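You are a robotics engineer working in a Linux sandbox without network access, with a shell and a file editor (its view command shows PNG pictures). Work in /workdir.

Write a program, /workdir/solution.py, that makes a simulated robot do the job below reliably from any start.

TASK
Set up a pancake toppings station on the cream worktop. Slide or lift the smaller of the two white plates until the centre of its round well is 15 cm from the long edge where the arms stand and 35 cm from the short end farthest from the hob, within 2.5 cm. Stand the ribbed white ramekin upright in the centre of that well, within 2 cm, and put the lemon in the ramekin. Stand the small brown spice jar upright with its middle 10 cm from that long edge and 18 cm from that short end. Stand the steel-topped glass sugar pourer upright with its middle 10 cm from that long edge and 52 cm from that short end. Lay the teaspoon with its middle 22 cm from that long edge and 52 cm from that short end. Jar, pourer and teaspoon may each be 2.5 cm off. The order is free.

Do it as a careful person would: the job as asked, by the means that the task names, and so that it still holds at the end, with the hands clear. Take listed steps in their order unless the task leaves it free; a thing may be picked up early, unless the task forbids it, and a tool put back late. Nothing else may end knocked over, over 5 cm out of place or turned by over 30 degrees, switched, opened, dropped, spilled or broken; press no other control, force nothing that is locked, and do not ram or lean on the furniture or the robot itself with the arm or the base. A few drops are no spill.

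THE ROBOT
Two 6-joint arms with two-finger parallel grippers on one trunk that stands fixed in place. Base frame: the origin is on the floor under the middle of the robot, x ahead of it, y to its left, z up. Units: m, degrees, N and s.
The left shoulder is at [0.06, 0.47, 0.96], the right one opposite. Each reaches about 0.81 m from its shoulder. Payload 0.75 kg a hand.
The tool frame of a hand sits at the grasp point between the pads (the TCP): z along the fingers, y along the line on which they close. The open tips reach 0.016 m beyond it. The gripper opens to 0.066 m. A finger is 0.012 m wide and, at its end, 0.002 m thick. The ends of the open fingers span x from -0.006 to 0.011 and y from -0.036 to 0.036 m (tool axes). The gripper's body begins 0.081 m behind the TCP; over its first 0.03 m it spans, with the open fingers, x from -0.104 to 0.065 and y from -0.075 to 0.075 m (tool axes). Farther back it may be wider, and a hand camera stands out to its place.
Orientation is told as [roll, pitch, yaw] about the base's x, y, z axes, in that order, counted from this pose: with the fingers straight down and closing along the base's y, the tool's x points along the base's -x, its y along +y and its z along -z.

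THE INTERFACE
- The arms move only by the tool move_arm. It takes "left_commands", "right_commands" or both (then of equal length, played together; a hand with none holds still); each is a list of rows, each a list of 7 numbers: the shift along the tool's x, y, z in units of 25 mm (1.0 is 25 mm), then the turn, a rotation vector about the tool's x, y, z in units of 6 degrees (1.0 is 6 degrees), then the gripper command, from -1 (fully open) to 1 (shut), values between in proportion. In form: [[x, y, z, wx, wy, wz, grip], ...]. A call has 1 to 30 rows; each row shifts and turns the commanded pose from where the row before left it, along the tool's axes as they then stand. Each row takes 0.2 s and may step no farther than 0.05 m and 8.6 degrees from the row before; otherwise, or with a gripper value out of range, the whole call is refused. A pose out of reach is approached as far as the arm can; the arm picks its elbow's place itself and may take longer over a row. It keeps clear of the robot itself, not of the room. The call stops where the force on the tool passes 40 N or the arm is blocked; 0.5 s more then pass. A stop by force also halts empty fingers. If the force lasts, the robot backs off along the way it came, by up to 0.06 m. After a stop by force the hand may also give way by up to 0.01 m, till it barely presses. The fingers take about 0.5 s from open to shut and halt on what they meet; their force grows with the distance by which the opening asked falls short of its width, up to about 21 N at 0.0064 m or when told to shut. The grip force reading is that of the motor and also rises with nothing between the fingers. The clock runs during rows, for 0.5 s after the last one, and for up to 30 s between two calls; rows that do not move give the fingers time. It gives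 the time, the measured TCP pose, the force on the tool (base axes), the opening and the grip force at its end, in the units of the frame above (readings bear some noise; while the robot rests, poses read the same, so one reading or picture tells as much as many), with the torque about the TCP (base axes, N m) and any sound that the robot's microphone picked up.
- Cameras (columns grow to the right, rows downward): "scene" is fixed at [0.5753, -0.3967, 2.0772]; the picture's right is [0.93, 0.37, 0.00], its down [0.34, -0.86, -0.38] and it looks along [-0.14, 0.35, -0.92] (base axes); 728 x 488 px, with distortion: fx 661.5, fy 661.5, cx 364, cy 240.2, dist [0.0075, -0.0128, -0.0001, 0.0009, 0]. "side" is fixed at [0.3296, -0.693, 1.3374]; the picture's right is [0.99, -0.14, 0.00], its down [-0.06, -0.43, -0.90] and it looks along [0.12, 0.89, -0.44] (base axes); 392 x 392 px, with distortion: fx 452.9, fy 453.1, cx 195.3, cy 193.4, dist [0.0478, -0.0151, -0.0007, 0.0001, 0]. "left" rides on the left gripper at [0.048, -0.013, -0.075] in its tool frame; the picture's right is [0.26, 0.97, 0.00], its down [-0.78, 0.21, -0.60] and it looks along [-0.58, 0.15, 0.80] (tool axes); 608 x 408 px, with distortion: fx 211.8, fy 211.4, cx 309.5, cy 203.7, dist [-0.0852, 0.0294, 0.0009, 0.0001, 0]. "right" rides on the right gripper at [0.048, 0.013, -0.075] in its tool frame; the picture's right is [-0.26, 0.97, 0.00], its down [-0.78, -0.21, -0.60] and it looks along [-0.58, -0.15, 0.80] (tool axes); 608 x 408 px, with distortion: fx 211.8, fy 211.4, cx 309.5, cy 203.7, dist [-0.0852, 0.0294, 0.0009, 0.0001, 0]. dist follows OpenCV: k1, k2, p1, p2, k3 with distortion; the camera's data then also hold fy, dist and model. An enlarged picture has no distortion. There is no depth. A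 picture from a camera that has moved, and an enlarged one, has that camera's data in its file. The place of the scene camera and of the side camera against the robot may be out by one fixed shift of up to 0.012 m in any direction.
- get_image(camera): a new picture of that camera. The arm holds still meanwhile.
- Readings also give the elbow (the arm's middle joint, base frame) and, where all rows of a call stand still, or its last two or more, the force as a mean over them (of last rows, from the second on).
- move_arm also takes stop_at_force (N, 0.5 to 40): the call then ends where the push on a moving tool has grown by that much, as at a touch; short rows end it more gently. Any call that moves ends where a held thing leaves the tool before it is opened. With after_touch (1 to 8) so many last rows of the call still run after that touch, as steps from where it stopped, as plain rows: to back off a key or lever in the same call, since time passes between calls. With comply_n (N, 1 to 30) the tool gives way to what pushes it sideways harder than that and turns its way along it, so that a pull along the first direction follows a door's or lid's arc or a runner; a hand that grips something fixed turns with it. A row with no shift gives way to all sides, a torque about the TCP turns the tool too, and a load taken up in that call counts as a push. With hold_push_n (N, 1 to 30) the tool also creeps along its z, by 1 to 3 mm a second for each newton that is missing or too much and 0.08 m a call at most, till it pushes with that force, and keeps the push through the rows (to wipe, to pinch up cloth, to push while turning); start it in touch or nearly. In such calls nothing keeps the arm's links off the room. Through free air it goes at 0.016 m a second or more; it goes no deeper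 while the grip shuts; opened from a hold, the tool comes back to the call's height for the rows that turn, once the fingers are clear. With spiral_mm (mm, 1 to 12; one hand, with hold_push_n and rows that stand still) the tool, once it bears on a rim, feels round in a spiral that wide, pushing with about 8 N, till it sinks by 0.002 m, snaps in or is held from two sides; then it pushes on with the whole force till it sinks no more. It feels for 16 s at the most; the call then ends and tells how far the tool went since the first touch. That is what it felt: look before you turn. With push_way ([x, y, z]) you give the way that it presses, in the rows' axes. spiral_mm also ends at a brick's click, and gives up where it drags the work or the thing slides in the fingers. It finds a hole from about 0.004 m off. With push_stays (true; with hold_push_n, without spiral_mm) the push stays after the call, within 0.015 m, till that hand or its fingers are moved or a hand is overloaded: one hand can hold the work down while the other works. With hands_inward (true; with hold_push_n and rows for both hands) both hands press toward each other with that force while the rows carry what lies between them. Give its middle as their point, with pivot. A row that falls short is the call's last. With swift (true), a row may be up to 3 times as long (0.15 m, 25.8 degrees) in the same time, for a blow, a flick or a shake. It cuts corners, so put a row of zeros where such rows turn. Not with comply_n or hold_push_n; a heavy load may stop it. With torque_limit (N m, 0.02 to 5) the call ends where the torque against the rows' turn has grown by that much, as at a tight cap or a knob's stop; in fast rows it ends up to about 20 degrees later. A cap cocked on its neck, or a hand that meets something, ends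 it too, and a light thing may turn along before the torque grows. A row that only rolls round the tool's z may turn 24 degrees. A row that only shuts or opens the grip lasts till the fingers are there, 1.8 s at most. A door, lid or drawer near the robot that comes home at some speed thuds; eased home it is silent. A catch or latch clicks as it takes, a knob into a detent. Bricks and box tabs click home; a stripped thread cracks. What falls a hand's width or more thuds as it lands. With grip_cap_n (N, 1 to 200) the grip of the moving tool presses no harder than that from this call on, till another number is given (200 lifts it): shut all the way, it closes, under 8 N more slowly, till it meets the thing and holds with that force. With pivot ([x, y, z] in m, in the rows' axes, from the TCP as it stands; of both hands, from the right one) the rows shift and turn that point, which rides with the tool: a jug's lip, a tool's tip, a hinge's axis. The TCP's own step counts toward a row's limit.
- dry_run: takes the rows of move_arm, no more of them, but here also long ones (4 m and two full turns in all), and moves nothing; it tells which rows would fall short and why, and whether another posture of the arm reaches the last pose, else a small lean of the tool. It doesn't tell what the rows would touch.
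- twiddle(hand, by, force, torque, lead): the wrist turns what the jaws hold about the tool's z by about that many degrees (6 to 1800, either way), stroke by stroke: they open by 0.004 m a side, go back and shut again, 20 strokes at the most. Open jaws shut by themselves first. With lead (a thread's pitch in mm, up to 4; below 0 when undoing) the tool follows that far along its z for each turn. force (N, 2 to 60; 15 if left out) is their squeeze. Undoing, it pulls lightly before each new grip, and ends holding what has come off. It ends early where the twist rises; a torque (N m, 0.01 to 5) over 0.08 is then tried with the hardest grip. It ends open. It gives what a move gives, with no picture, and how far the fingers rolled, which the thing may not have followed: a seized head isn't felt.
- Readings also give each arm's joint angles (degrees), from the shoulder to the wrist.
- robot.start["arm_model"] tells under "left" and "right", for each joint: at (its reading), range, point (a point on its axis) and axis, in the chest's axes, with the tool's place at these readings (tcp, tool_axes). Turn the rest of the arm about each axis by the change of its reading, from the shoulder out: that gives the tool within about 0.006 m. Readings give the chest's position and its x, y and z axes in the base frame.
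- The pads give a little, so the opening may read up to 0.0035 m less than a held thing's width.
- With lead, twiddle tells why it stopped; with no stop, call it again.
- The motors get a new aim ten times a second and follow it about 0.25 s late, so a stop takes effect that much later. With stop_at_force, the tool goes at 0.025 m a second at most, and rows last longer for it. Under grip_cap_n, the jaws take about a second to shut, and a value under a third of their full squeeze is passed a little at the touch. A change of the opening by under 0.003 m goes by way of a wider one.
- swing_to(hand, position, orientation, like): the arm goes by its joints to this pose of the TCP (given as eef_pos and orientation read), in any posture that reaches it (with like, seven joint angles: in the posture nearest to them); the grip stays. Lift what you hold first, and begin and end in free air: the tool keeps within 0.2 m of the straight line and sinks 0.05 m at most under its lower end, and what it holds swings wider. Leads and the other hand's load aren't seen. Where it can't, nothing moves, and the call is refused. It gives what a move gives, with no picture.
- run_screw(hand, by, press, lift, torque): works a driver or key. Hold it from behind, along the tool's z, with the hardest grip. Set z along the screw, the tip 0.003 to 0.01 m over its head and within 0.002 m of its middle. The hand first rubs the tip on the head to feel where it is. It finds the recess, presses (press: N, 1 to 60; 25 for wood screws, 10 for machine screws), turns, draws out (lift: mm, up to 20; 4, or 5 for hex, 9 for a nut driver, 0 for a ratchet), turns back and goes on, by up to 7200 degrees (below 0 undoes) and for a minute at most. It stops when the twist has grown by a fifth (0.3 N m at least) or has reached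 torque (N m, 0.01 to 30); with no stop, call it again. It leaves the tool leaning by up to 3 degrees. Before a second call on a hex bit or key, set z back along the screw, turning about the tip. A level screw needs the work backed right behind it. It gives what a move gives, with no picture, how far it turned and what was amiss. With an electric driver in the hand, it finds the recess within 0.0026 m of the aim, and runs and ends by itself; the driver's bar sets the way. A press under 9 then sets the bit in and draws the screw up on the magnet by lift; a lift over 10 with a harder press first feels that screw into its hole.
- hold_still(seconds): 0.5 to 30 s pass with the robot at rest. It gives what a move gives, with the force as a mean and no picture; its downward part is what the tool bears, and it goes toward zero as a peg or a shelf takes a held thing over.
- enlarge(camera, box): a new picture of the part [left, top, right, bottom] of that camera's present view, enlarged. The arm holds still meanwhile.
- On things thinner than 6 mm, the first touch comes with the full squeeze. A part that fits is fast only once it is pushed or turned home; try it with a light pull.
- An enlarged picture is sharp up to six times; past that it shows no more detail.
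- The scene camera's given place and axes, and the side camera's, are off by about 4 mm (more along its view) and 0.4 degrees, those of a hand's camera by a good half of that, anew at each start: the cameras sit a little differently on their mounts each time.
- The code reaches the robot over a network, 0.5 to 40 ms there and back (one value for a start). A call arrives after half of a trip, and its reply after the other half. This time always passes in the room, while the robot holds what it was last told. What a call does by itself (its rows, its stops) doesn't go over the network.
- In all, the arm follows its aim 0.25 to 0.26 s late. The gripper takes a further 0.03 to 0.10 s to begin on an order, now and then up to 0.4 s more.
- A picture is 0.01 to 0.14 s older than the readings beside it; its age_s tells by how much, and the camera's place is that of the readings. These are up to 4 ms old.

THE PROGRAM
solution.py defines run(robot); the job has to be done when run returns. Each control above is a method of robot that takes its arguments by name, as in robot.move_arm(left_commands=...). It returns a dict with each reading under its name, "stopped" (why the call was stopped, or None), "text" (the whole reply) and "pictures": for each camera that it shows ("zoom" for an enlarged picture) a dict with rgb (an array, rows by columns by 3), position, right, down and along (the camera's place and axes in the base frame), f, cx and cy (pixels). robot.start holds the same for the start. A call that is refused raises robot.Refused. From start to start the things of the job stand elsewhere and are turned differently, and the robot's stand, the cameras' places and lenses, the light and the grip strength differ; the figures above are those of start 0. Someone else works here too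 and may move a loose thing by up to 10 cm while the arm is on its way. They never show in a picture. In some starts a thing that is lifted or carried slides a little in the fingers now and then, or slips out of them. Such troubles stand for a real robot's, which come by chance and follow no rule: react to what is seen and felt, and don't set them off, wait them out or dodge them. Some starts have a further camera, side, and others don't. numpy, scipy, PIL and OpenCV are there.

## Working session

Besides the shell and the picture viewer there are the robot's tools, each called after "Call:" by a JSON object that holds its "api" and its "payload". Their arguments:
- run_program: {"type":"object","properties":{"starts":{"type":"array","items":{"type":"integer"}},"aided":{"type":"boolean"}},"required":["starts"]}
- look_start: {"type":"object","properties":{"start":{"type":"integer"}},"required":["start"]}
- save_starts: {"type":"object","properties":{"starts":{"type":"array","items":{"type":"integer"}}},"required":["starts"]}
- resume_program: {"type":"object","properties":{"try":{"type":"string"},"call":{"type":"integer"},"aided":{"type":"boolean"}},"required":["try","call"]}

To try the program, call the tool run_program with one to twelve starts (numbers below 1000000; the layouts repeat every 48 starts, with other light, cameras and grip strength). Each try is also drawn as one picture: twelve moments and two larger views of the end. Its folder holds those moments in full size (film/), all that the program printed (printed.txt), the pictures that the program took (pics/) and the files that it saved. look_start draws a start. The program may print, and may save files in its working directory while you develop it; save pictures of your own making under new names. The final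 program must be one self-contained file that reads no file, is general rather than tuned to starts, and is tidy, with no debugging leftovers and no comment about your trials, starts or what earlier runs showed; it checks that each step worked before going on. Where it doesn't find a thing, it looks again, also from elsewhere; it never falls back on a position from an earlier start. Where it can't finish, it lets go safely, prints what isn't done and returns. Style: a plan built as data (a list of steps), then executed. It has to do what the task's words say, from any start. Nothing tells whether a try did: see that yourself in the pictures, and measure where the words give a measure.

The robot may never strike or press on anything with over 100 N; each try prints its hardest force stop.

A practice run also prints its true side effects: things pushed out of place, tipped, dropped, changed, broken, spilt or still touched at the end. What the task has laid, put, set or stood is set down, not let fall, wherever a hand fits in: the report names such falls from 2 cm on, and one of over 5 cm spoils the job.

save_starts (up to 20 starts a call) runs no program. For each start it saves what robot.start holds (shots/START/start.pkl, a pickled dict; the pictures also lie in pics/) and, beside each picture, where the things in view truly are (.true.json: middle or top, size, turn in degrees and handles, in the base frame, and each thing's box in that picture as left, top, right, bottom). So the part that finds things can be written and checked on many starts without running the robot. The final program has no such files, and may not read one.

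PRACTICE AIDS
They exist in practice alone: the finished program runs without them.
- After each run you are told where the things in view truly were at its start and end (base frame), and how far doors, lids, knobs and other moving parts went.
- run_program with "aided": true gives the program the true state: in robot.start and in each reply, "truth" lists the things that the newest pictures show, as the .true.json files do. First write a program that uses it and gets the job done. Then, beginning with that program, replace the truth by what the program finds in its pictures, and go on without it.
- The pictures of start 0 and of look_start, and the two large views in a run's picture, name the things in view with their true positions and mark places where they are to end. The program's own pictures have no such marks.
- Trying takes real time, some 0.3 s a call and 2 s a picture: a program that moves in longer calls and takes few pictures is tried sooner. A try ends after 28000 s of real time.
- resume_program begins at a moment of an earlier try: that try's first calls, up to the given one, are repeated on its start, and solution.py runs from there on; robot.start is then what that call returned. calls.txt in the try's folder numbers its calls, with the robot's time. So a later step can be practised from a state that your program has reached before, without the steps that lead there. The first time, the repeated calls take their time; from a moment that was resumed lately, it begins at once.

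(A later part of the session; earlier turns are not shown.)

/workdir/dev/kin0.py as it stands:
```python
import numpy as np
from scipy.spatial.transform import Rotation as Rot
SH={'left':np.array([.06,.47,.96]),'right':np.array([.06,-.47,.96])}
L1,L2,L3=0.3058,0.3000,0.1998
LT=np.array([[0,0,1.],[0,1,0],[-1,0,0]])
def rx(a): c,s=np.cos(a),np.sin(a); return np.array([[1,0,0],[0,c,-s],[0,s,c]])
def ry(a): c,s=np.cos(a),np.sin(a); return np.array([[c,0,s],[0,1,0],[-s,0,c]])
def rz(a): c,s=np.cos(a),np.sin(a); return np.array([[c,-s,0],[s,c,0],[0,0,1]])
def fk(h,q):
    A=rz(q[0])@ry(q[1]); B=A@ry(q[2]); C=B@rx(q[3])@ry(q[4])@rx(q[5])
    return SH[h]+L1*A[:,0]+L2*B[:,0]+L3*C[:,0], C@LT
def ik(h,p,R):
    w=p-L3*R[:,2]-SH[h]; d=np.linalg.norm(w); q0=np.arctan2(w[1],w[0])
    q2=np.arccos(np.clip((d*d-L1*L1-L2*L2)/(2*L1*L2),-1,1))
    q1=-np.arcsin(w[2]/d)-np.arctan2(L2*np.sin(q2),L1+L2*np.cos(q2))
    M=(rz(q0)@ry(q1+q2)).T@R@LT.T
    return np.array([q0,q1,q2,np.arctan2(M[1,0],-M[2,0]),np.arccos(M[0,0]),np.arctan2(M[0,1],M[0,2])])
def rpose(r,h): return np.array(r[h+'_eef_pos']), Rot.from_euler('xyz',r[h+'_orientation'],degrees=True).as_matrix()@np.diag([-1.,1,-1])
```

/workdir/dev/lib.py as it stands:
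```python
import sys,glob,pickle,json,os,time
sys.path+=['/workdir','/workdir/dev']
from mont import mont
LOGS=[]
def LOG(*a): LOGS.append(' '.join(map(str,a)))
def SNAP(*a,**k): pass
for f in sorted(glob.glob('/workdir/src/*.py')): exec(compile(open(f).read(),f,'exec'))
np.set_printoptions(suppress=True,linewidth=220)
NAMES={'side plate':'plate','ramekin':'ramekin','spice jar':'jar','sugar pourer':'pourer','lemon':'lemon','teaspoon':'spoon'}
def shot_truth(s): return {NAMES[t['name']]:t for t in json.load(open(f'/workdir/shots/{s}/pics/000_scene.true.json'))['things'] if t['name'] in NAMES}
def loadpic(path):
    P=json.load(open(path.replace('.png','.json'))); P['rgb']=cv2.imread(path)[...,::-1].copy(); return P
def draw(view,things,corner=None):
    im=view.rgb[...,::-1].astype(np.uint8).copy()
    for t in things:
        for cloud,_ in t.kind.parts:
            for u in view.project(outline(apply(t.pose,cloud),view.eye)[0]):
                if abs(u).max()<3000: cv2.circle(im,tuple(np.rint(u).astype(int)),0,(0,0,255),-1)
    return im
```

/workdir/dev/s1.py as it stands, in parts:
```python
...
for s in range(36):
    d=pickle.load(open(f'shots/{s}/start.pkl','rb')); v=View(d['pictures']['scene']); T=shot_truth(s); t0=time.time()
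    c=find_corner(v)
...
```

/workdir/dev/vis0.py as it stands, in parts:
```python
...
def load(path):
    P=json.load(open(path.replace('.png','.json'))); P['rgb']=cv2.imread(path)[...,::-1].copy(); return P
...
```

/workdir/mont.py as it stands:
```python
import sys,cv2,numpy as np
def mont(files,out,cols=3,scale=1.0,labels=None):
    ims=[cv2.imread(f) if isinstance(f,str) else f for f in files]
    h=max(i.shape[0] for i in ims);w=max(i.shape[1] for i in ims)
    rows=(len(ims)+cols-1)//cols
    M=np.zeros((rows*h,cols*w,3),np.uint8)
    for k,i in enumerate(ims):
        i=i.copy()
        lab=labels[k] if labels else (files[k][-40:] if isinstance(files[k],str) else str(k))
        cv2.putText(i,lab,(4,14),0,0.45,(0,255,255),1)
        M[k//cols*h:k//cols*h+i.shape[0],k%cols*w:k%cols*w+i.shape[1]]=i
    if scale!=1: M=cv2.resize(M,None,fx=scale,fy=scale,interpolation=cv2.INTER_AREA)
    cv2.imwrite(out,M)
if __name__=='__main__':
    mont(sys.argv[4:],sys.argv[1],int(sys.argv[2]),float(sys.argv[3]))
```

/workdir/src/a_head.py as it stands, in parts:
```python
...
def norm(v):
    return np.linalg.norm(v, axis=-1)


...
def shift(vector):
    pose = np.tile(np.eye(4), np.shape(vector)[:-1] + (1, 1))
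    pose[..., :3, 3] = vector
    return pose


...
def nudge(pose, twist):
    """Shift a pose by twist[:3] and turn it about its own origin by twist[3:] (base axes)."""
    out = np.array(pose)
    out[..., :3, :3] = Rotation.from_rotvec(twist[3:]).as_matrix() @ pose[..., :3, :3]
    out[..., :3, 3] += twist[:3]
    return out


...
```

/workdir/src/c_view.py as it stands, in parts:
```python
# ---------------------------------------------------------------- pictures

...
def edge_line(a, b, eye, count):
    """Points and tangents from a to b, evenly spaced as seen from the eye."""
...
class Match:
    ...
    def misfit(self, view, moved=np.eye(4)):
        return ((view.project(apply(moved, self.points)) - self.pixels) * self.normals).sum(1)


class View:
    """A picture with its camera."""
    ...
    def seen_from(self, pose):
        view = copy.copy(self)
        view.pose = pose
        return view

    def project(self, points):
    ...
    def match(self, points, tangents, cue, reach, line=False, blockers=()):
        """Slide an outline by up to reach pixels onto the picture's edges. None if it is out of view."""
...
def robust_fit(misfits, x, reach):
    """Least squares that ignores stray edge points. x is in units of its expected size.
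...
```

```bash
cd /workdir && cat > dev/f1.py <<'E'
from lib import *
from kin0 import rpose
# fit fingertip outline (tool frame) jointly with per-start mount shifts
def edges(g,side,w):
    y=w/2; P=np.array([[g[0],y+g[1],-0.004],[g[2],y+0.002,g[6]],[g[2],y+g[7],g[6]],[g[3],y+g[7],g[6]],[g[4],y+g[5],-0.014]])*[1,side,1]
    return [(P[i],P[j])[::side] for i,j in((0,1),(2,3),(3,4))]
g=np.array([0.009,0.009,0.006,-0.005,-0.011,0.001,0.016,0.0005])
D=[]
for s in range(36):
  d=pickle.load(open(f'shots/{s}/start.pkl','rb'))
  for h in('left','right'):
    v=View(d['pictures'][h]); p,R=rpose(d,h); T=shift(p); T[:3,:3]=R; m=np.linalg.inv(T)@v.pose; m[:3,3]=[.048,.013*(1 if h=='right' else -1),-.075]
    D.append([v,m,np.zeros(6)])
sig=np.r_[[.003]*3,[.005]*3]
for it in range(4):
  MM=[];sc=[]
  for e in D:
    v,m,x=e
    for reach in((14,4,3) if it==0 else (3,)):
        w=v.seen_from(nudge(m,x*sig)); M=[];K=[]
        for side in(1,-1):
            L=[edge_line(a,b,w.eye,14) for a,b in edges(g,side,.066)]
            mt=w.match(np.vstack([l[0][1:-1] for l in L]),-np.vstack([l[1][1:-1] for l in L]),-4*BRIGHT,reach); M.append(mt)
        x=robust_fit(lambda y:[k.misfit(v.seen_from(nudge(m,y*sig))) for k in M],x,reach)[0]
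    e[2]=x; sc.append(min(k.score for k in M)); w=v.seen_from(nudge(m,x*sig))
    for side,k in zip((1,-1),M):
        E=np.array(edges(g,side,.066)); dd=norm(k.points[:,None]-E[:,0])+norm(k.points[:,None]-E[:,1])-norm(E[:,0]-E[:,1]); i=dd.argmin(1)
        MM.append((w,side,i,norm(k.points-E[i,0])/norm(E[i,1]-E[i,0]),k))
  def f(gg):
    o=[]
    for w,side,i,t,k in MM:
        E=np.array(edges(gg,side,.066)); o.append(((w.project(E[i,0]+t[:,None]*(E[i,1]-E[i,0]))-k.pixels)*k.normals).sum(1))
    return np.r_[np.concatenate(o),(gg[6]-.016)*1e5]
  r=least_squares(f,g,x_scale=1e-3,loss='soft_l1'); g=r.x; X=np.array([e[2]*sig for e in D])*1000
  print((g*1000).round(2),np.median(abs(r.fun)).round(2),X.mean(0).round(2),X.std(0).round(2),np.sort(sc)[:4].round(2),X[::2,1].mean().round(2))
  g[[0,2,3,4]]-=X[:,0].mean()/1000
print((g*1000).round(2))
E
python3 dev/f1.py
```

```text
[  9.56   9.49   5.3   -4.58 -13.32   2.23  15.68   0.29] 0.16 [-2.84  0.05 -1.69  0.06 -0.56 -0.13] [1.85 1.32 2.15 1.16 0.34 1.12] [0.51 0.52 0.6  0.65] 0.57
[ 12.43   9.5    8.06  -1.75 -11.22   2.57  15.98   0.33] 0.14 [-0.08  0.05 -1.43  0.03 -0.24 -0.07] [1.87 1.31 2.16 0.58 0.34 0.58] [0.4  0.52 0.54 0.55] 0.51
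[ 12.28  10.36   8.15  -1.77 -11.67   2.82  15.99   0.31] 0.11 [-0.03  0.04 -1.42  0.11 -0.2  -0.27] [1.87 1.29 2.2  0.84 0.35 1.34] [0.52 0.53 0.61 0.64] 0.45
[ 12.12  11.04   8.19  -1.73 -11.97   2.96  16.     0.28] 0.1 [-0.02  0.04 -1.32  0.11 -0.19 -0.27] [1.88 1.29 2.2  0.73 0.34 1.19] [0.51 0.53 0.59 0.63] 0.43
[ 12.14  11.04   8.22  -1.71 -11.95   2.96  16.     0.28]
```

```bash
cd /workdir && ls -la . src dev runs && cat src/a_head.py src/b_things.py
```

```text
.:
total 48
drwxr-xr-x  9 agent agent 4096 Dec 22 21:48 .
drwxr-xr-x 22 root  root  4096 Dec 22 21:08 ..
drwxr-xr-x  2 agent agent 4096 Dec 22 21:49 dev
-rw-r--r--  1 agent agent  762 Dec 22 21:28 mont.py
drwxr-xr-x  2 agent agent 4096 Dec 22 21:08 pics
drwxr-xr-x  7 agent agent 4096 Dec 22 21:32 runs
drwxr-xr-x 38 agent agent 4096 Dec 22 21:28 shots
-rw-r--r--  1 agent agent 3954 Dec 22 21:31 solution.py
drwxr-xr-x  2 agent agent 4096 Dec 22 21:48 src
drwxr-xr-x  3 agent agent 4096 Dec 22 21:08 start0
-rw-r--r--  1 agent agent  822 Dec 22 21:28 summ.py
drwxr-xr-x  2 agent agent 4096 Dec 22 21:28 v

dev:
total 68
drwxr-xr-x 2 agent agent 4096 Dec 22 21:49 .
drwxr-xr-x 9 agent agent 4096 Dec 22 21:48 ..
-rw-r--r-- 1 agent agent 2968 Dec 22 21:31 base0.py
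-rw-r--r-- 1 agent agent  986 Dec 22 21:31 e1.py
-rw-r--r-- 1 agent agent 2039 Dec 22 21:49 f1.py
-rw-r--r-- 1 agent agent 1076 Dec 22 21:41 kin0.py
-rw-r--r-- 1 agent agent 1046 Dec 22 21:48 lib.py
-rw-r--r-- 1 agent agent  937 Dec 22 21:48 s1.py
-rw-r--r-- 1 agent agent 1272 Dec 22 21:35 t1.py
-rw-r--r-- 1 agent agent 1101 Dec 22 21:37 t2.py
-rw-r--r-- 1 agent agent 1008 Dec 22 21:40 t3.py
-rw-r--r-- 1 agent agent  741 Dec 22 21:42 t4.py
-rw-r--r-- 1 agent agent 1863 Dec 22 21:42 t5.py
-rw-r--r-- 1 agent agent 2678 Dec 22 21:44 t6.py
-rw-r--r-- 1 agent agent 1267 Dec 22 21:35 vis0.py
-rw-r--r-- 1 agent agent 5250 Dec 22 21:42 vis1.py

runs:
total 28
drwxr-xr-x 7 agent agent 4096 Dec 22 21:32 .
drwxr-xr-x 9 agent agent 4096 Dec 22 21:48 ..
drwxr-xr-x 4 agent agent 4096 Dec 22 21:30 003_start0
drwxr-xr-x 4 agent agent 4096 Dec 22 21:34 004_start0
drwxr-xr-x 4 agent agent 4096 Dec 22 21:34 004_start1
drwxr-xr-x 4 agent agent 4096 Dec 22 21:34 004_start5
drwxr-xr-x 4 agent agent 4096 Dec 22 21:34 004_start8

src:
total 36
drwxr-xr-x 2 agent agent 4096 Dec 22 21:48 .
drwxr-xr-x 9 agent agent 4096 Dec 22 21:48 ..
-rw-r--r-- 1 agent agent 2939 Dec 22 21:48 a_head.py
-rw-r--r-- 1 agent agent 2569 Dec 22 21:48 b_things.py
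-rw-r--r-- 1 agent agent 9894 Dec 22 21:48 c_view.py
-rw-r--r-- 1 agent agent 5886 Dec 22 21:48 d_survey.py
"""Set up a pancake toppings station on the cream worktop.

The scene camera gives a map of the worktop and the six things. Each hand finds its own place in
that map with its camera, since the motor readings are degrees and millimetres off. The plan is a
list of steps; each is carried out, measured in a new picture and repeated if it does not hold.
Lengths are in metres, angles in radians, and poses are 4 x 4 matrices in the base frame.
"""
import copy
from dataclasses import dataclass, field, replace

import cv2
import numpy as np
from scipy.optimize import least_squares
from scipy.spatial.transform import Rotation

DEG = np.pi / 180
UP = np.array([0.0, 0.0, 1.0])
TOP_Z = 0.85        # height of the worktop
TOP_WIDTH = 0.80    # from long edge to long edge
WORK_AREA = (0.62, 0.86)    # the part of it, from the corner, in which things are sought


# ---------------------------------------------------------------- geometry

def norm(v):
    return np.linalg.norm(v, axis=-1)


def unit(v):
    return v / np.maximum(norm(v), 1e-12)[..., None]


def wrap(angle):
    return (angle + np.pi) % (2 * np.pi) - np.pi


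def turn(axis, angle):
    """Rotation about x, y or z (0, 1, 2); an array of angles gives an array of poses."""
    i, j = (axis + 1) % 3, (axis + 2) % 3
    pose = np.tile(np.eye(4), np.shape(angle) + (1, 1))
    pose[..., i, i] = pose[..., j, j] = np.cos(angle)
    pose[..., j, i] = np.sin(angle)
    pose[..., i, j] = -pose[..., j, i]
    return pose


def shift(vector):
    pose = np.tile(np.eye(4), np.shape(vector)[:-1] + (1, 1))
    pose[..., :3, 3] = vector
    return pose


def apply(pose, points):
    return points @ np.swapaxes(pose[..., :3, :3], -1, -2) + pose[..., None, :3, 3]


def nudge(pose, twist):
    """Shift a pose by twist[:3] and turn it about its own origin by twist[3:] (base axes)."""
    out = np.array(pose)
    out[..., :3, :3] = Rotation.from_rotvec(twist[3:]).as_matrix() @ pose[..., :3, :3]
    out[..., :3, 3] += twist[:3]
    return out


def twist_between(a, b):
    return np.r_[b[:3, 3] - a[:3, 3], Rotation.from_matrix(b[:3, :3] @ a[:3, :3].T).as_rotvec()]


def straight(*poses, step=0.01):
    """Closely spaced poses along the straight lines through the given ones."""
    path = [poses[0]]
    for a, b in zip(poses, poses[1:]):
        twist = twist_between(a, b)
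        count = int(max(norm(twist[:3]), 0.15 * norm(twist[3:])) / step) + 1
        path += [nudge(a, twist * k / count) for k in range(1, count + 1)]


def grid(*axes):
    """Every combination of the values, as one flat array for each axis."""
    return [a.ravel() for a in np.meshgrid(*axes, indexing="ij")]


def lathe(*profile):
    """Points on a body of revolution about z, from (radius, height) pairs."""
    a = np.linspace(0, 2 * np.pi, 48, endpoint=False)
    return np.vstack([np.column_stack([r * np.cos(a), r * np.sin(a), z + 0 * a]) for r, z in profile])


# ---------------------------------------------------------------- the things

# Colour cues: weights on red, green and blue, each taken relative to the worktop's colour.
BRIGHT = np.array([0.5, 0.5, 0.0], np.float32)
YELLOW = np.array([0.0, 1.0, -1.0], np.float32)
RED = np.array([1.0, -1.0, 0.0], np.float32)


@dataclass(frozen=True)
class Kind:
    radius: float
    height: float
    parts: tuple        # (points of a convex part, cue that is higher inside its outline than outside)
    discs: tuple = ()   # footprint of a long thing, as (place along its x, radius)


def lemon_body():
    s = np.sin(np.linspace(-1.5, 1.5, 25))
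    return lathe(*zip(0.0289 * (1 - abs(s) ** 2.2) ** (1 / 2.2), 0.0385 * s))[:, [2, 0, 1]] + 0.0283 * UP


def spoon_handle():
    spine = [(0.018, 0.002, 0.011), (-0.02, 0.003, 0.009), (-0.062, 0.0046, 0.004), (-0.07, 0.002, 0.004)]
    return np.array([(x, side * w, z) for x, w, z in spine for side in (-1, 1)])


KINDS = {
    "plate": Kind(0.100, 0.020, ((lathe((0.0992, 0.019)), 6 * BRIGHT - 12 * YELLOW),)),
    "ramekin": Kind(0.045, 0.046, ((lathe((0.0442, 0.044)), 4 * BRIGHT - 10 * YELLOW),
                                   (lathe((0.0395, 0.0445)), -8 * BRIGHT))),
    "jar": Kind(0.0215, 0.103, ((lathe((0.0188, 0.1005), (0.018, 0.1025), (0.0208, 0.072), (0.0208, 0.056)),
                                 -1.5 * BRIGHT + 4 * RED),)),
    "pourer": Kind(0.034, 0.135, ((lathe((0.0265, 0.124), (0.0145, 0.1335)), -3 * BRIGHT),
                                  (lathe((0.028, 0.086), (0.031, 0.005)), -7 * BRIGHT))),
    "lemon": Kind(0.042, 0.057, ((lemon_body(), 3 * YELLOW),), ((-0.012, 0.029), (0.012, 0.029))),
    "spoon": Kind(0.070, 0.014, ((spoon_handle(), -3 * BRIGHT),
                                 (lathe((1, 0.009)) * [0.0235, 0.0145, 1] + [0.0465, 0, 0], -3 * BRIGHT)),
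                  ((0.055, 0.015), (0.037, 0.015)) + tuple((x, 0.006) for x in np.arange(-0.064, 0.02, 0.01))),
}


@dataclass
class Thing:
    name: str
    at: np.ndarray      # the point under its middle on which it rests
    yaw: float = 0.0

    @property
    def kind(self):
        return KINDS[self.name]

    @property
    def pose(self):
        return shift(self.at) @ turn(2, self.yaw)

    def cylinders(self):
        """The room it takes, as rows of x, y, radius and top."""
        along, radius = np.transpose(self.kind.discs or ((0.0, self.kind.radius),))
        xy = self.at[:2] + along[:, None] * self.pose[:2, 0]
        return np.column_stack([xy, radius, np.full(len(xy), self.at[2] + self.kind.height)])
```

```bash
cd /workdir && cat src/c_view.py src/d_survey.py
```

```text
# ---------------------------------------------------------------- pictures

def sample(image, uv):
    return cv2.remap(image, uv.astype(np.float32), None, cv2.INTER_LINEAR)


def outline(cloud, eye, count=64):
    """Points and tangents along the outline of a convex cloud as seen from the eye."""
    rays = cloud - eye
    ahead = unit(rays.mean(0))
    across = unit(np.cross(ahead, [1, 0.3, 0.1]))
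    uv = rays @ np.column_stack([across, np.cross(ahead, across)]) / np.maximum(rays @ ahead, 1e-3)[:, None]
    hull = cv2.convexHull((uv * 1e4).astype(np.float32), returnPoints=False)[:, 0]
    hull = np.r_[hull, hull[0]]
    arc = np.r_[0, np.cumsum(norm(np.diff(uv[hull], axis=0)))]
    even = np.linspace(0, arc[-1], count, endpoint=False)
    points = np.column_stack([np.interp(even, arc, cloud[hull, i]) for i in range(3)])
    return points, unit(np.roll(points, -1, 0) - np.roll(points, 1, 0))


def edge_line(a, b, eye, count):
    """Points and tangents from a to b, evenly spaced as seen from the eye."""
    tangent = unit(b - a)
    foot = (eye - a) @ tangent
    distance = norm(eye - a - foot * tangent)
    ends = np.arctan((np.array([0, norm(b - a)]) - foot) / distance)
    along = foot + distance * np.tan(np.linspace(*ends, count))
    return a + along[:, None] * tangent, np.tile(tangent, (count, 1))


@dataclass
class Match:
    """Points of a model's outline, paired with the edge that a picture shows near them."""
    points: np.ndarray
    pixels: np.ndarray
    normals: np.ndarray
    score: float    # 0 to 1: how clearly the edge shows where the outline is in view
    share: float    # how much of the outline is in view

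    def misfit(self, view, moved=np.eye(4)):
        return ((view.project(apply(moved, self.points)) - self.pixels) * self.normals).sum(1)


class View:
    """A picture with its camera."""

    def __init__(self, picture):
        self.rgb = np.asarray(picture["rgb"], np.float32)
        self.pose = shift(picture["position"])
        axes = np.column_stack([picture["right"], picture["down"], picture["along"]])
        self.pose[:3, :3] = Rotation.from_matrix(axes).as_matrix()
        self.focal = np.array([picture["f"], picture.get("fy", picture["f"])])
        self.centre = np.array([picture["cx"], picture["cy"]]) - 0.5
        self.dist = np.array(picture.get("dist", np.zeros(5)), float)
        self.usable = np.ones(self.rgb.shape[:2], np.float32)
        self.colour = self.rgb / np.percentile(self.rgb, 85, axis=(0, 1)).astype(np.float32)

    @property
    def eye(self):
        return self.pose[:3, 3]

    def seen_from(self, pose):
        view = copy.copy(self)
        view.pose = pose
        return view

    def project(self, points):
        local = (points - self.eye) @ self.pose[:3, :3]
        x, y = (local[..., i] / np.maximum(local[..., 2], 1e-4) for i in (0, 1))
        k1, k2, p1, p2, k3 = self.dist
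        r2 = x * x + y * y
        gain = 1 + r2 * (k1 + r2 * (k2 + r2 * k3))
        bent = [x * gain + 2 * p1 * x * y + p2 * (r2 + 2 * x * x),
                y * gain + 2 * p2 * x * y + p1 * (r2 + 2 * y * y)]
        return np.stack(bent, -1) * self.focal + self.centre

    def on_plane(self, pixels, z):
        """Where the rays through the pixels meet the level z."""
        flat = ((np.asarray(pixels, float) - self.centre) / self.focal).reshape(-1, 1, 2)
        flat = cv2.undistortPoints(flat, np.eye(3), self.dist)[:, 0]
        rays = np.column_stack([flat, np.ones(len(flat))]) @ self.pose[:3, :3].T
        return self.eye + rays * ((z - self.eye[2]) / np.minimum(rays[:, 2], -1e-6))[:, None]

    def balance(self, corner):
        """Express the colours relative to the worktop's."""
        u, v = grid(np.arange(4, self.rgb.shape[1], 8), np.arange(4, self.rgb.shape[0], 8))
        local = apply(np.linalg.inv(corner), self.on_plane(np.column_stack([u, v]), TOP_Z))[:, :2]
        on_top = (local > 0).all(1) & (local < [TOP_WIDTH, WORK_AREA[1]]).all(1) & (self.usable[v, u] > 0)
        if on_top.sum() > 30:
            colours = self.rgb[v[on_top], u[on_top]]
            colours = colours[colours[:, 1] >= np.percentile(colours[:, 1], 35)]
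            self.colour = self.rgb / np.maximum(np.median(colours, axis=0), 1)

    def match(self, points, tangents, cue, reach, line=False, blockers=()):
        """Slide an outline by up to reach pixels onto the picture's edges. None if it is out of view."""
        pixels = self.project(points)
        along = unit(self.project(points + 1e-4 * tangents) - pixels)
        normals = np.column_stack([along[:, 1], -along[:, 0]])
        seen = (sample(self.usable, pixels[None])[0] > 0.9) & ((points - self.eye) @ self.pose[:3, 2] > 0.015)
        if len(blockers):
            way = self.eye - points
            steps = np.linspace(0.02, 0.9, 24)[:, None, None] * np.minimum(1, 0.25 / norm(way))[:, None]
            seen &= cylinder_distance(points + steps * way, blockers).min(0) > 0
        if seen.sum() < 10:
            return None
        points, pixels, normals = points[seen], pixels[seen], normals[seen]

        half = int(1.5 * reach) + 7
        across = pixels[:, None] + np.arange(-half, half + 1)[None, :, None] * normals[:, None]
        step = np.array([[0.15, 0.4, 0.45, 0, -0.45, -0.4, -0.15]], np.float32)
        edge = cv2.filter2D(sample(self.colour, across) @ cue.astype(np.float32), -1, step)
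        edge *= cv2.erode(sample(self.usable, across), np.ones((1, 7), np.uint8)) > 0.9
        strength = np.tanh(np.maximum(edge, 0))
        strength = (strength + cv2.dilate(strength, np.ones((1, 3), np.uint8))) / 2

        basis = normals
        if line:
            far = norm(pixels - pixels[0]) / norm(pixels[-1] - pixels[0])
            basis = np.column_stack([1 - far, far])
        slides = np.column_stack(grid(*[np.arange(-reach, reach + 1)] * 2))
        columns = np.rint(slides @ basis.T).astype(int) + half
        rows = np.arange(len(points))
        scores = strength[rows, columns].mean(1)
        best = columns[(scores - 0.03 * (norm(slides) / reach) ** 2).argmax()]
        best = best + edge[rows[:, None], best[:, None] + np.arange(-2, 3)].argmax(1) - 2
        before, peak, after = (edge[rows, best + k] for k in (-1, 0, 1))
        good = (peak > 0.25) & (peak >= before) & (peak >= after)
        offset = best - half + 0.5 * (before - after) / np.minimum(before - 2 * peak + after, -1e-6)
        found = pixels + offset[:, None] * normals
        return Match(points[good], found[good], normals[good], float(scores.max()), float(seen.mean()))

    def match_thing(self, thing, reach, others=(), pose=None):
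        """Matches for those of a thing's parts that are in view and not behind the other things."""
        pose = thing.pose if pose is None else pose
        blockers = cylinders_of(t for t in others if t.name not in (thing.name, "plate", "spoon"))
        found = (self.match(*outline(apply(pose, cloud), self.eye), cue, reach, blockers=blockers)
                 for cloud, cue in thing.kind.parts)
        return [m for m in found if m]

    def match_worktop(self, corner, reach, others=(), edges=3):
        """Matches for the near long edge, the short end and the far long edge."""
        ends = apply(corner, np.array([[0, 0.8, 0], [0, 0, 0], [TOP_WIDTH, 0, 0], [TOP_WIDTH, 1.1, 0]]))
        found = (self.match(*edge_line(ends[k + 1], ends[k], self.eye, 120), 3 * BRIGHT, reach, True,
                            cylinders_of(others)) for k in range(edges))
        return [m for m in found if m and m.score > 0.4]

    def fit_thing(self, thing, reaches, others=(), lift=1e-4):
        """Refine a thing's place (its height may give by about lift). Returns it and how well it shows."""
        give = np.array([0.02, 0.02, lift, 0.3 if thing.kind.discs else 1e-4])
        x, score = np.zeros(4), 0.0

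        def placed(x):
            return replace(thing, at=thing.at + (x * give)[:3], yaw=thing.yaw + x[3] * give[3])

        for reach in reaches:
            matches = self.match_thing(placed(x), reach, others)
            if sum(len(m.points) for m in matches) < 12:
                return thing, 0.0
            back = np.linalg.inv(placed(x).pose)
            x = robust_fit(lambda y: [m.misfit(self, placed(y).pose @ back) for m in matches], x, reach)[0]
            score = np.average([m.score for m in matches], weights=[m.share for m in matches])
        return placed(x), float(score)


def robust_fit(misfits, x, reach):
    """Least squares that ignores stray edge points. x is in units of its expected size.

    Returns x and its covariance.
    """
    scale = max(0.8, reach / 5)
    for _ in range(6):
        residual = np.concatenate(misfits(x))
        slope = np.column_stack([(np.concatenate(misfits(x + 1e-3 * e)) - residual) / 1e-3 for e in np.eye(len(x))])
        step = np.zeros(len(x))
        for widen in (4, 2, 1, 1):
            weight = 0.15 / (1 + ((residual + slope @ step) / (widen * scale)) ** 2)
            information = slope.T @ (weight[:, None] * slope) + np.eye(len(x))
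            step = -np.linalg.solve(information, slope.T @ (weight * residual) + x)
        x = x + step
        if abs(slope @ step).max() < 0.1:
            break
    return x, np.linalg.inv(information)


def cylinders_of(things):
    return np.vstack([np.zeros((0, 4))] + [t.cylinders() for t in things])


def cylinder_distance(points, cylinders):
    """Distance from each point to the nearest of the upright cylinders; negative inside one."""
    nearest = np.full(points.shape[:-1], np.inf)
    for x, y, radius, top in cylinders:
        beside = np.hypot(points[..., 0] - x, points[..., 1] - y) - radius
        above = points[..., 2] - top
        outside = np.hypot(np.maximum(beside, 0), np.maximum(above, 0))
        nearest = np.minimum(nearest, outside + np.minimum(np.maximum(beside, above), 0))
    return nearest


# ---------------------------------------------------------------- finding things

CELL = 0.002    # grid of the plan views in which things are sought
CLEAR_SCORE = 0.42


def find_corner(view):
    """The worktop's corner as a pose: x runs away from the arms' long edge, y toward the hob."""
    grey = cv2.GaussianBlur(view.rgb.mean(2), (0, 0), 1).astype(np.uint8)
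    bright = cv2.threshold(grey, 0, 1, cv2.THRESH_OTSU)[1]
    border = max(cv2.findContours(bright, cv2.RETR_EXTERNAL, cv2.CHAIN_APPROX_NONE)[0], key=cv2.contourArea)[:, 0]
    border = border[(border > 2).all(1) & (border < np.array(grey.shape[::-1]) - 3).all(1)]
    if len(border) < 100:
        return None
    points = view.on_plane(border, TOP_Z)

    def candidate(angle):
        local = apply(turn(2, -angle), points)[:, :2]
        least = np.percentile(local, 3, axis=0)
        return (abs(local - least) < 0.004).sum(), turn(2, angle) @ shift([*least, TOP_Z])

    corner = max(map(candidate, np.arange(-30, 30, 0.25) * DEG), key=lambda c: c[0])[1]
    for reach in (5, 3):
        matches = view.match_worktop(corner, reach, edges=2)
        if len(matches) < 2:
            return None

        def moved(x):
            return shift([0.02 * x[0], 0.02 * x[1], 0]) @ turn(2, 0.05 * x[2])

        corner = moved(robust_fit(lambda x: [m.misfit(view, moved(x)) for m in matches], np.zeros(3), reach)[0]) @ corner
    return corner


def plan_view(view, corner, height):
    """The picture laid out on a level grid at a height over the worktop, and the grid's points on the worktop."""
    x, y = np.meshgrid(np.arange(-0.04, WORK_AREA[0], CELL), np.arange(-0.04, WORK_AREA[1], CELL))
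    points = apply(corner, np.dstack([x, y, 0 * x]))
    pixels = view.project(points + height * UP)
    behind = view.eye + (points + height * UP - view.eye) * (view.eye[2] - TOP_Z) / (view.eye[2] - TOP_Z - height)
    on_top = (apply(np.linalg.inv(corner), behind)[..., :2] > 0.004).all(2) & (sample(view.usable, pixels) > 0.9)
    return sample(view.colour, pixels), on_top, points


def stencil(points, size):
    """The filled outline of points about the origin, as a kernel for a plan view."""
    kernel = np.zeros((2 * size + 1,) * 2, np.uint8)
    hull = cv2.convexHull(np.rint((points[:, :2] / CELL + size) * 16).astype(np.int32))
    return cv2.fillConvexPoly(kernel, hull, 1, shift=4).astype(np.float32)


def blob_score(mask, stencils):
    """How fully the mask covers all the stencils and leaves a band around them empty."""
    whole = np.maximum.reduce(stencils)
    band = cv2.dilate(whole, np.ones((11, 11))) - cv2.dilate(whole, np.ones((5, 5)))
    inside = np.prod([np.maximum(cv2.filter2D(mask, -1, s / s.sum()), 0) for s in stencils], axis=0)
    return inside ** (1 / len(stencils)) - cv2.filter2D(mask, -1, band / band.sum())


def ring_score(image, radius):
    """How evenly the image falls off outward across a circle about each cell."""
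    size = int(radius / CELL) + 3
    x, y = np.meshgrid(*[np.arange(-size, size + 1, dtype=np.float32)] * 2)
    distance = np.maximum(np.hypot(x, y), 1)
    ring = np.maximum(0, 1 - abs(distance - radius / CELL))
    dx, dy = (cv2.Sobel(image, -1, *order, scale=0.35) for order in ((1, 0), (0, 1)))
    slope = np.hypot(dx, dy) + 1e-6
    return -sum(cv2.filter2D(d * np.tanh(slope) / slope, -1, ring * k / distance / ring.sum())
                for d, k in ((dx, x), (dy, y)))


def likely_places(view, corner, name):
    """The few places in the picture that look most like the thing."""
    kind = KINDS[name]
    height = kind.parts[0][0][:, 2].mean() if kind.discs else kind.parts[0][0][0, 2]
    colour, on_top, points = plan_view(view, corner, height)
    light, yellow, red = colour @ BRIGHT, colour @ YELLOW, colour @ RED
    steel = on_top & (red < 0.15 * light + 0.02) & (yellow < 0.3)
    if name == "spoon":
        around = cv2.morphologyEx(np.minimum(light, 1), cv2.MORPH_CLOSE, np.ones((17, 17), np.uint8))
        mask = np.clip((around - light - 0.1) / 0.25, 0, 1) * steel
    else:
        mask = {"lemon": (yellow > 0.5 * colour[..., 1]) & (yellow > 0.25),
                "jar": (red > 0.22 * light) & (red > 0.06) & (yellow < 0.3),
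                "pourer": steel & (light < 0.55)}.get(name, on_top).astype(np.float32)

    yaws = np.zeros(1)
    if kind.discs:
        yaws = np.arange(0, 360, 4) * DEG if name == "spoon" else np.arange(0, 180, 15) * DEG
        size = int(kind.radius / CELL) + 7
        scores = np.array([blob_score(mask, [stencil(apply(turn(2, yaw), cloud), size) for cloud, _ in kind.parts])
                           for yaw in yaws])
    else:
        rims = [(cloud[0, 0], cue) for cloud, cue in kind.parts if abs(cloud[0, 2] - height) < 0.002]
        disc = stencil(lathe((rims[0][0], 0)), int(kind.radius / CELL) + 1)
        filled = np.clip(2 * cv2.filter2D(mask, -1, disc / disc.sum()), 0, 1)
        scores = np.mean([ring_score(colour @ cue, radius) for radius, cue in rims], axis=0)[None] * filled

    best, places = scores.max(0), []
    floor = max(0.12, 0.6 * best.max())
    while len(places) < 3 and best.max() > floor:
        cell = np.unravel_index(best.argmax(), best.shape)
        places.append((Thing(name, points[cell], yaws[scores[:, cell[0], cell[1]].argmax()]), best[cell]))
        best[norm(points - points[cell]) < 0.02] = 0
    return places


def find_thing(view, corner, name, others):
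    """The thing as the picture shows it, or None. The others may hide parts of it or lie under it."""
    found = []
    for thing, likeness in likely_places(view, corner, name):
        thing, score = view.fit_thing(thing, (5, 3, 2), others)
        if score > CLEAR_SCORE:
            found.append((score + likeness, thing))
        LOG('   cand', name, thing.at.round(3), round(float(likeness), 2), round(score, 2))
    return max(found, key=lambda f: f[0])[1] if found else None
```

```bash
cd /workdir && cat dev/lib.py dev/base0.py dev/kin0.py dev/f1.py dev/s1.py
```

```text
import sys,glob,pickle,json,os,time
sys.path+=['/workdir','/workdir/dev']
from mont import mont
LOGS=[]
def LOG(*a): LOGS.append(' '.join(map(str,a)))
def SNAP(*a,**k): pass
for f in sorted(glob.glob('/workdir/src/*.py')): exec(compile(open(f).read(),f,'exec'))
np.set_printoptions(suppress=True,linewidth=220)
NAMES={'side plate':'plate','ramekin':'ramekin','spice jar':'jar','sugar pourer':'pourer','lemon':'lemon','teaspoon':'spoon'}
def shot_truth(s): return {NAMES[t['name']]:t for t in json.load(open(f'/workdir/shots/{s}/pics/000_scene.true.json'))['things'] if t['name'] in NAMES}
def loadpic(path):
    P=json.load(open(path.replace('.png','.json'))); P['rgb']=cv2.imread(path)[...,::-1].copy(); return P
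def draw(view,things,corner=None):
    im=view.rgb[...,::-1].astype(np.uint8).copy()
    for t in things:
        for cloud,_ in t.kind.parts:
            for u in view.project(outline(apply(t.pose,cloud),view.eye)[0]):
                if abs(u).max()<3000: cv2.circle(im,tuple(np.rint(u).astype(int)),0,(0,0,255),-1)
    return im
import numpy as np, pickle, time, cv2
from scipy.spatial.transform import Rotation as Rot
R0=np.diag([-1.,1,-1])
def pose(r,h):
    return np.array(r[h+'_eef_pos']), Rot.from_euler('xyz',r[h+'_orientation'],degrees=True).as_matrix()@R0
def tool(az,tilt,roll=0):
    return Rot.from_euler('z',az,degrees=True).as_matrix()@Rot.from_euler('y',-tilt,degrees=True).as_matrix()@R0@Rot.from_euler('z',roll,degrees=True).as_matrix()
SH={'left':np.array([.06,.47,.96]),'right':np.array([.06,-.47,.96])}
def radial(h,p): return np.degrees(np.arctan2(p[1]-SH[h][1],p[0]-SH[h][0]))
def rows_to(p,R,p1,R1,g,step=0.03,ang=7):
    rv=Rot.from_matrix(R.T@R1).as_rotvec()
    n=int(max(1,np.ceil(np.linalg.norm(p1-p)/step),np.ceil(np.degrees(np.linalg.norm(rv))/ang)))
    out=[]
    for i in range(n):
        Ri=R@Rot.from_rotvec(rv*i/n).as_matrix()
        out.append([*(Ri.T@(p1-p)/n/0.025),*(np.degrees(rv)/n/6),g])
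    return [[float(x) for x in r] for r in out]
class Rb:
    def __init__(s,robot):
        s.robot=robot; s.r=robot.start; s.cmd={h:pose(s.r,h) for h in SH}; s.g={h:-1 for h in SH}; s.log=[]; s.pics=[]
    def go(s,h,p,R=None,g=None,step=0.03,ang=7,**kw):
        if g is not None: s.g[h]=g
        if R is None: R=s.cmd[h][1]
        p=np.array(p,float)
        rows=rows_to(*s.cmd[h],p,R,s.g[h],step,ang)
        s.cmd[h]=(p,R)
        for i in range(0,len(rows),30):
            s.r=s.robot.move_arm(**{h+'_commands':rows[i:i+30]},**kw)
            if s.r['stopped'] or 'out of reach' in s.r['text']:
                print('STOP',s.r['stopped'],[l for l in s.r['text'].split('\n') if 'reach' in l]); s.cmd[h]=pose(s.r,h); break
        pm,Rm=pose(s.r,h)
        print(h,'t',s.r['t'],'cmd',p.round(4),'err mm',((pm-p)*1000).round(1),'deg',np.degrees(Rot.from_matrix(Rm@R.T).as_rotvec()).round(1),'F',s.r[h+'_contact_force'],'w',s.r[h+'_gripper_width'],s.r[h+'_gripper_force'],'q',s.r[h+'_joint angles'])
        s.log.append(dict(h=h,cmd=(p,R),r={k:v for k,v in s.r.items() if k!='pictures'}))
        return s.r
    def grip(s,h,g,**kw):
        return s.go(h,*s.cmd[h],g,**kw)
    def pic(s,cam,box=None,tag=''):
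        r=s.robot.get_image(camera=cam) if box is None else s.robot.enlarge(camera=cam,box=[int(b) for b in box])
        P=dict(r['pictures'][cam if box is None else 'zoom']); P.update(cam=cam,zoom=box is not None,tag=tag,truth=r.get('truth'),r={k:v for k,v in s.r.items() if k not in('pictures',)})
        s.pics.append(P); return P
    def zoom(s,cam,c,size,tag=''):
        P=s.robot.start['pictures'][cam]
        d=np.array(c)-P['position']; z=d@P['along']
        u=P['cx']+P['f']*d@P['right']/z; v=P['cy']+P['f']*d@P['down']/z; k=size/2*P['f']/z
        H,W=P['rgb'].shape[:2]
        return s.pic(cam,[max(0,u-k),max(0,v-k),min(W,u+k),min(H,v+k)],tag)
    def truth(s):
        return {t['name']:t for t in s.r['truth']}
    def save(s):
        pickle.dump(dict(log=s.log,pics=s.pics,start=dict(s.robot.start)),open('data.pkl','wb'))
import numpy as np
from scipy.spatial.transform import Rotation as Rot
SH={'left':np.array([.06,.47,.96]),'right':np.array([.06,-.47,.96])}
L1,L2,L3=0.3058,0.3000,0.1998
LT=np.array([[0,0,1.],[0,1,0],[-1,0,0]])
def rx(a): c,s=np.cos(a),np.sin(a); return np.array([[1,0,0],[0,c,-s],[0,s,c]])
def ry(a): c,s=np.cos(a),np.sin(a); return np.array([[c,0,s],[0,1,0],[-s,0,c]])
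def rz(a): c,s=np.cos(a),np.sin(a); return np.array([[c,-s,0],[s,c,0],[0,0,1]])
def fk(h,q):
    A=rz(q[0])@ry(q[1]); B=A@ry(q[2]); C=B@rx(q[3])@ry(q[4])@rx(q[5])
    return SH[h]+L1*A[:,0]+L2*B[:,0]+L3*C[:,0], C@LT
def ik(h,p,R):
    w=p-L3*R[:,2]-SH[h]; d=np.linalg.norm(w); q0=np.arctan2(w[1],w[0])
    q2=np.arccos(np.clip((d*d-L1*L1-L2*L2)/(2*L1*L2),-1,1))
    q1=-np.arcsin(w[2]/d)-np.arctan2(L2*np.sin(q2),L1+L2*np.cos(q2))
    M=(rz(q0)@ry(q1+q2)).T@R@LT.T
    return np.array([q0,q1,q2,np.arctan2(M[1,0],-M[2,0]),np.arccos(M[0,0]),np.arctan2(M[0,1],M[0,2])])
def rpose(r,h): return np.array(r[h+'_eef_pos']), Rot.from_euler('xyz',r[h+'_orientation'],degrees=True).as_matrix()@np.diag([-1.,1,-1])
from lib import *
from kin0 import rpose
# fit fingertip outline (tool frame) jointly with per-start mount shifts
def edges(g,side,w):
    y=w/2; P=np.array([[g[0],y+g[1],-0.004],[g[2],y+0.002,g[6]],[g[2],y+g[7],g[6]],[g[3],y+g[7],g[6]],[g[4],y+g[5],-0.014]])*[1,side,1]
    return [(P[i],P[j])[::side] for i,j in((0,1),(2,3),(3,4))]
g=np.array([0.009,0.009,0.006,-0.005,-0.011,0.001,0.016,0.0005])
D=[]
for s in range(36):
  d=pickle.load(open(f'shots/{s}/start.pkl','rb'))
  for h in('left','right'):
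    v=View(d['pictures'][h]); p,R=rpose(d,h); T=shift(p); T[:3,:3]=R; m=np.linalg.inv(T)@v.pose; m[:3,3]=[.048,.013*(1 if h=='right' else -1),-.075]
    D.append([v,m,np.zeros(6)])
sig=np.r_[[.003]*3,[.005]*3]
for it in range(4):
  MM=[];sc=[]
  for e in D:
    v,m,x=e
    for reach in((14,4,3) if it==0 else (3,)):
        w=v.seen_from(nudge(m,x*sig)); M=[];K=[]
        for side in(1,-1):
            L=[edge_line(a,b,w.eye,14) for a,b in edges(g,side,.066)]
            mt=w.match(np.vstack([l[0][1:-1] for l in L]),-np.vstack([l[1][1:-1] for l in L]),-4*BRIGHT,reach); M.append(mt)
        x=robust_fit(lambda y:[k.misfit(v.seen_from(nudge(m,y*sig))) for k in M],x,reach)[0]
    e[2]=x; sc.append(min(k.score for k in M)); w=v.seen_from(nudge(m,x*sig))
    for side,k in zip((1,-1),M):
        E=np.array(edges(g,side,.066)); dd=norm(k.points[:,None]-E[:,0])+norm(k.points[:,None]-E[:,1])-norm(E[:,0]-E[:,1]); i=dd.argmin(1)
        MM.append((w,side,i,norm(k.points-E[i,0])/norm(E[i,1]-E[i,0]),k))
  def f(gg):
    o=[]
    for w,side,i,t,k in MM:
        E=np.array(edges(gg,side,.066)); o.append(((w.project(E[i,0]+t[:,None]*(E[i,1]-E[i,0]))-k.pixels)*k.normals).sum(1))
    return np.r_[np.concatenate(o),(gg[6]-.016)*1e5]
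  r=least_squares(f,g,x_scale=1e-3,loss='soft_l1'); g=r.x; X=np.array([e[2]*sig for e in D])*1000
  print((g*1000).round(2),np.median(abs(r.fun)).round(2),X.mean(0).round(2),X.std(0).round(2),np.sort(sc)[:4].round(2),X[::2,1].mean().round(2))
  g[[0,2,3,4]]-=X[:,0].mean()/1000
print((g*1000).round(2))
from lib import *
import lib
E={n:[] for n in KINDS}
for s in range(36):
    d=pickle.load(open(f'shots/{s}/start.pkl','rb')); v=View(d['pictures']['scene']); T=shot_truth(s); t0=time.time()
    c=find_corner(v)
    if c is None: print(s,'no corner'); continue
    v.balance(c); c0=np.array(T['plate']['centre'][:2])-[.11,.45]; found=[]; out=''
    for n in ('lemon','jar','pourer','ramekin','plate','spoon'):
        LOGS.clear(); t=find_thing(v,c,n,found)
        sc='|'.join(' '.join(l.split()[-2:]) for l in LOGS)
        if t is None: out+=f' {n}:NONE({sc})'; continue
        found.append(t); e=(apply(np.linalg.inv(c),t.at[None])[0,:2]-(T[n]['centre'][:2]-c0))*1000; E[n].append(e)
        out+=f' {n[:3]} {norm(e):.0f} ({sc})'
        if t.kind.discs: out+=f' y{np.degrees(wrap((t.yaw-T[n]["yaw"]*DEG)*(2 if n=="lemon" else 1))/(2 if n=="lemon" else 1)):.0f}'
    print(s,((c[:2,3]-c0)*1000).round(),out,round(time.time()-t0,1))
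```

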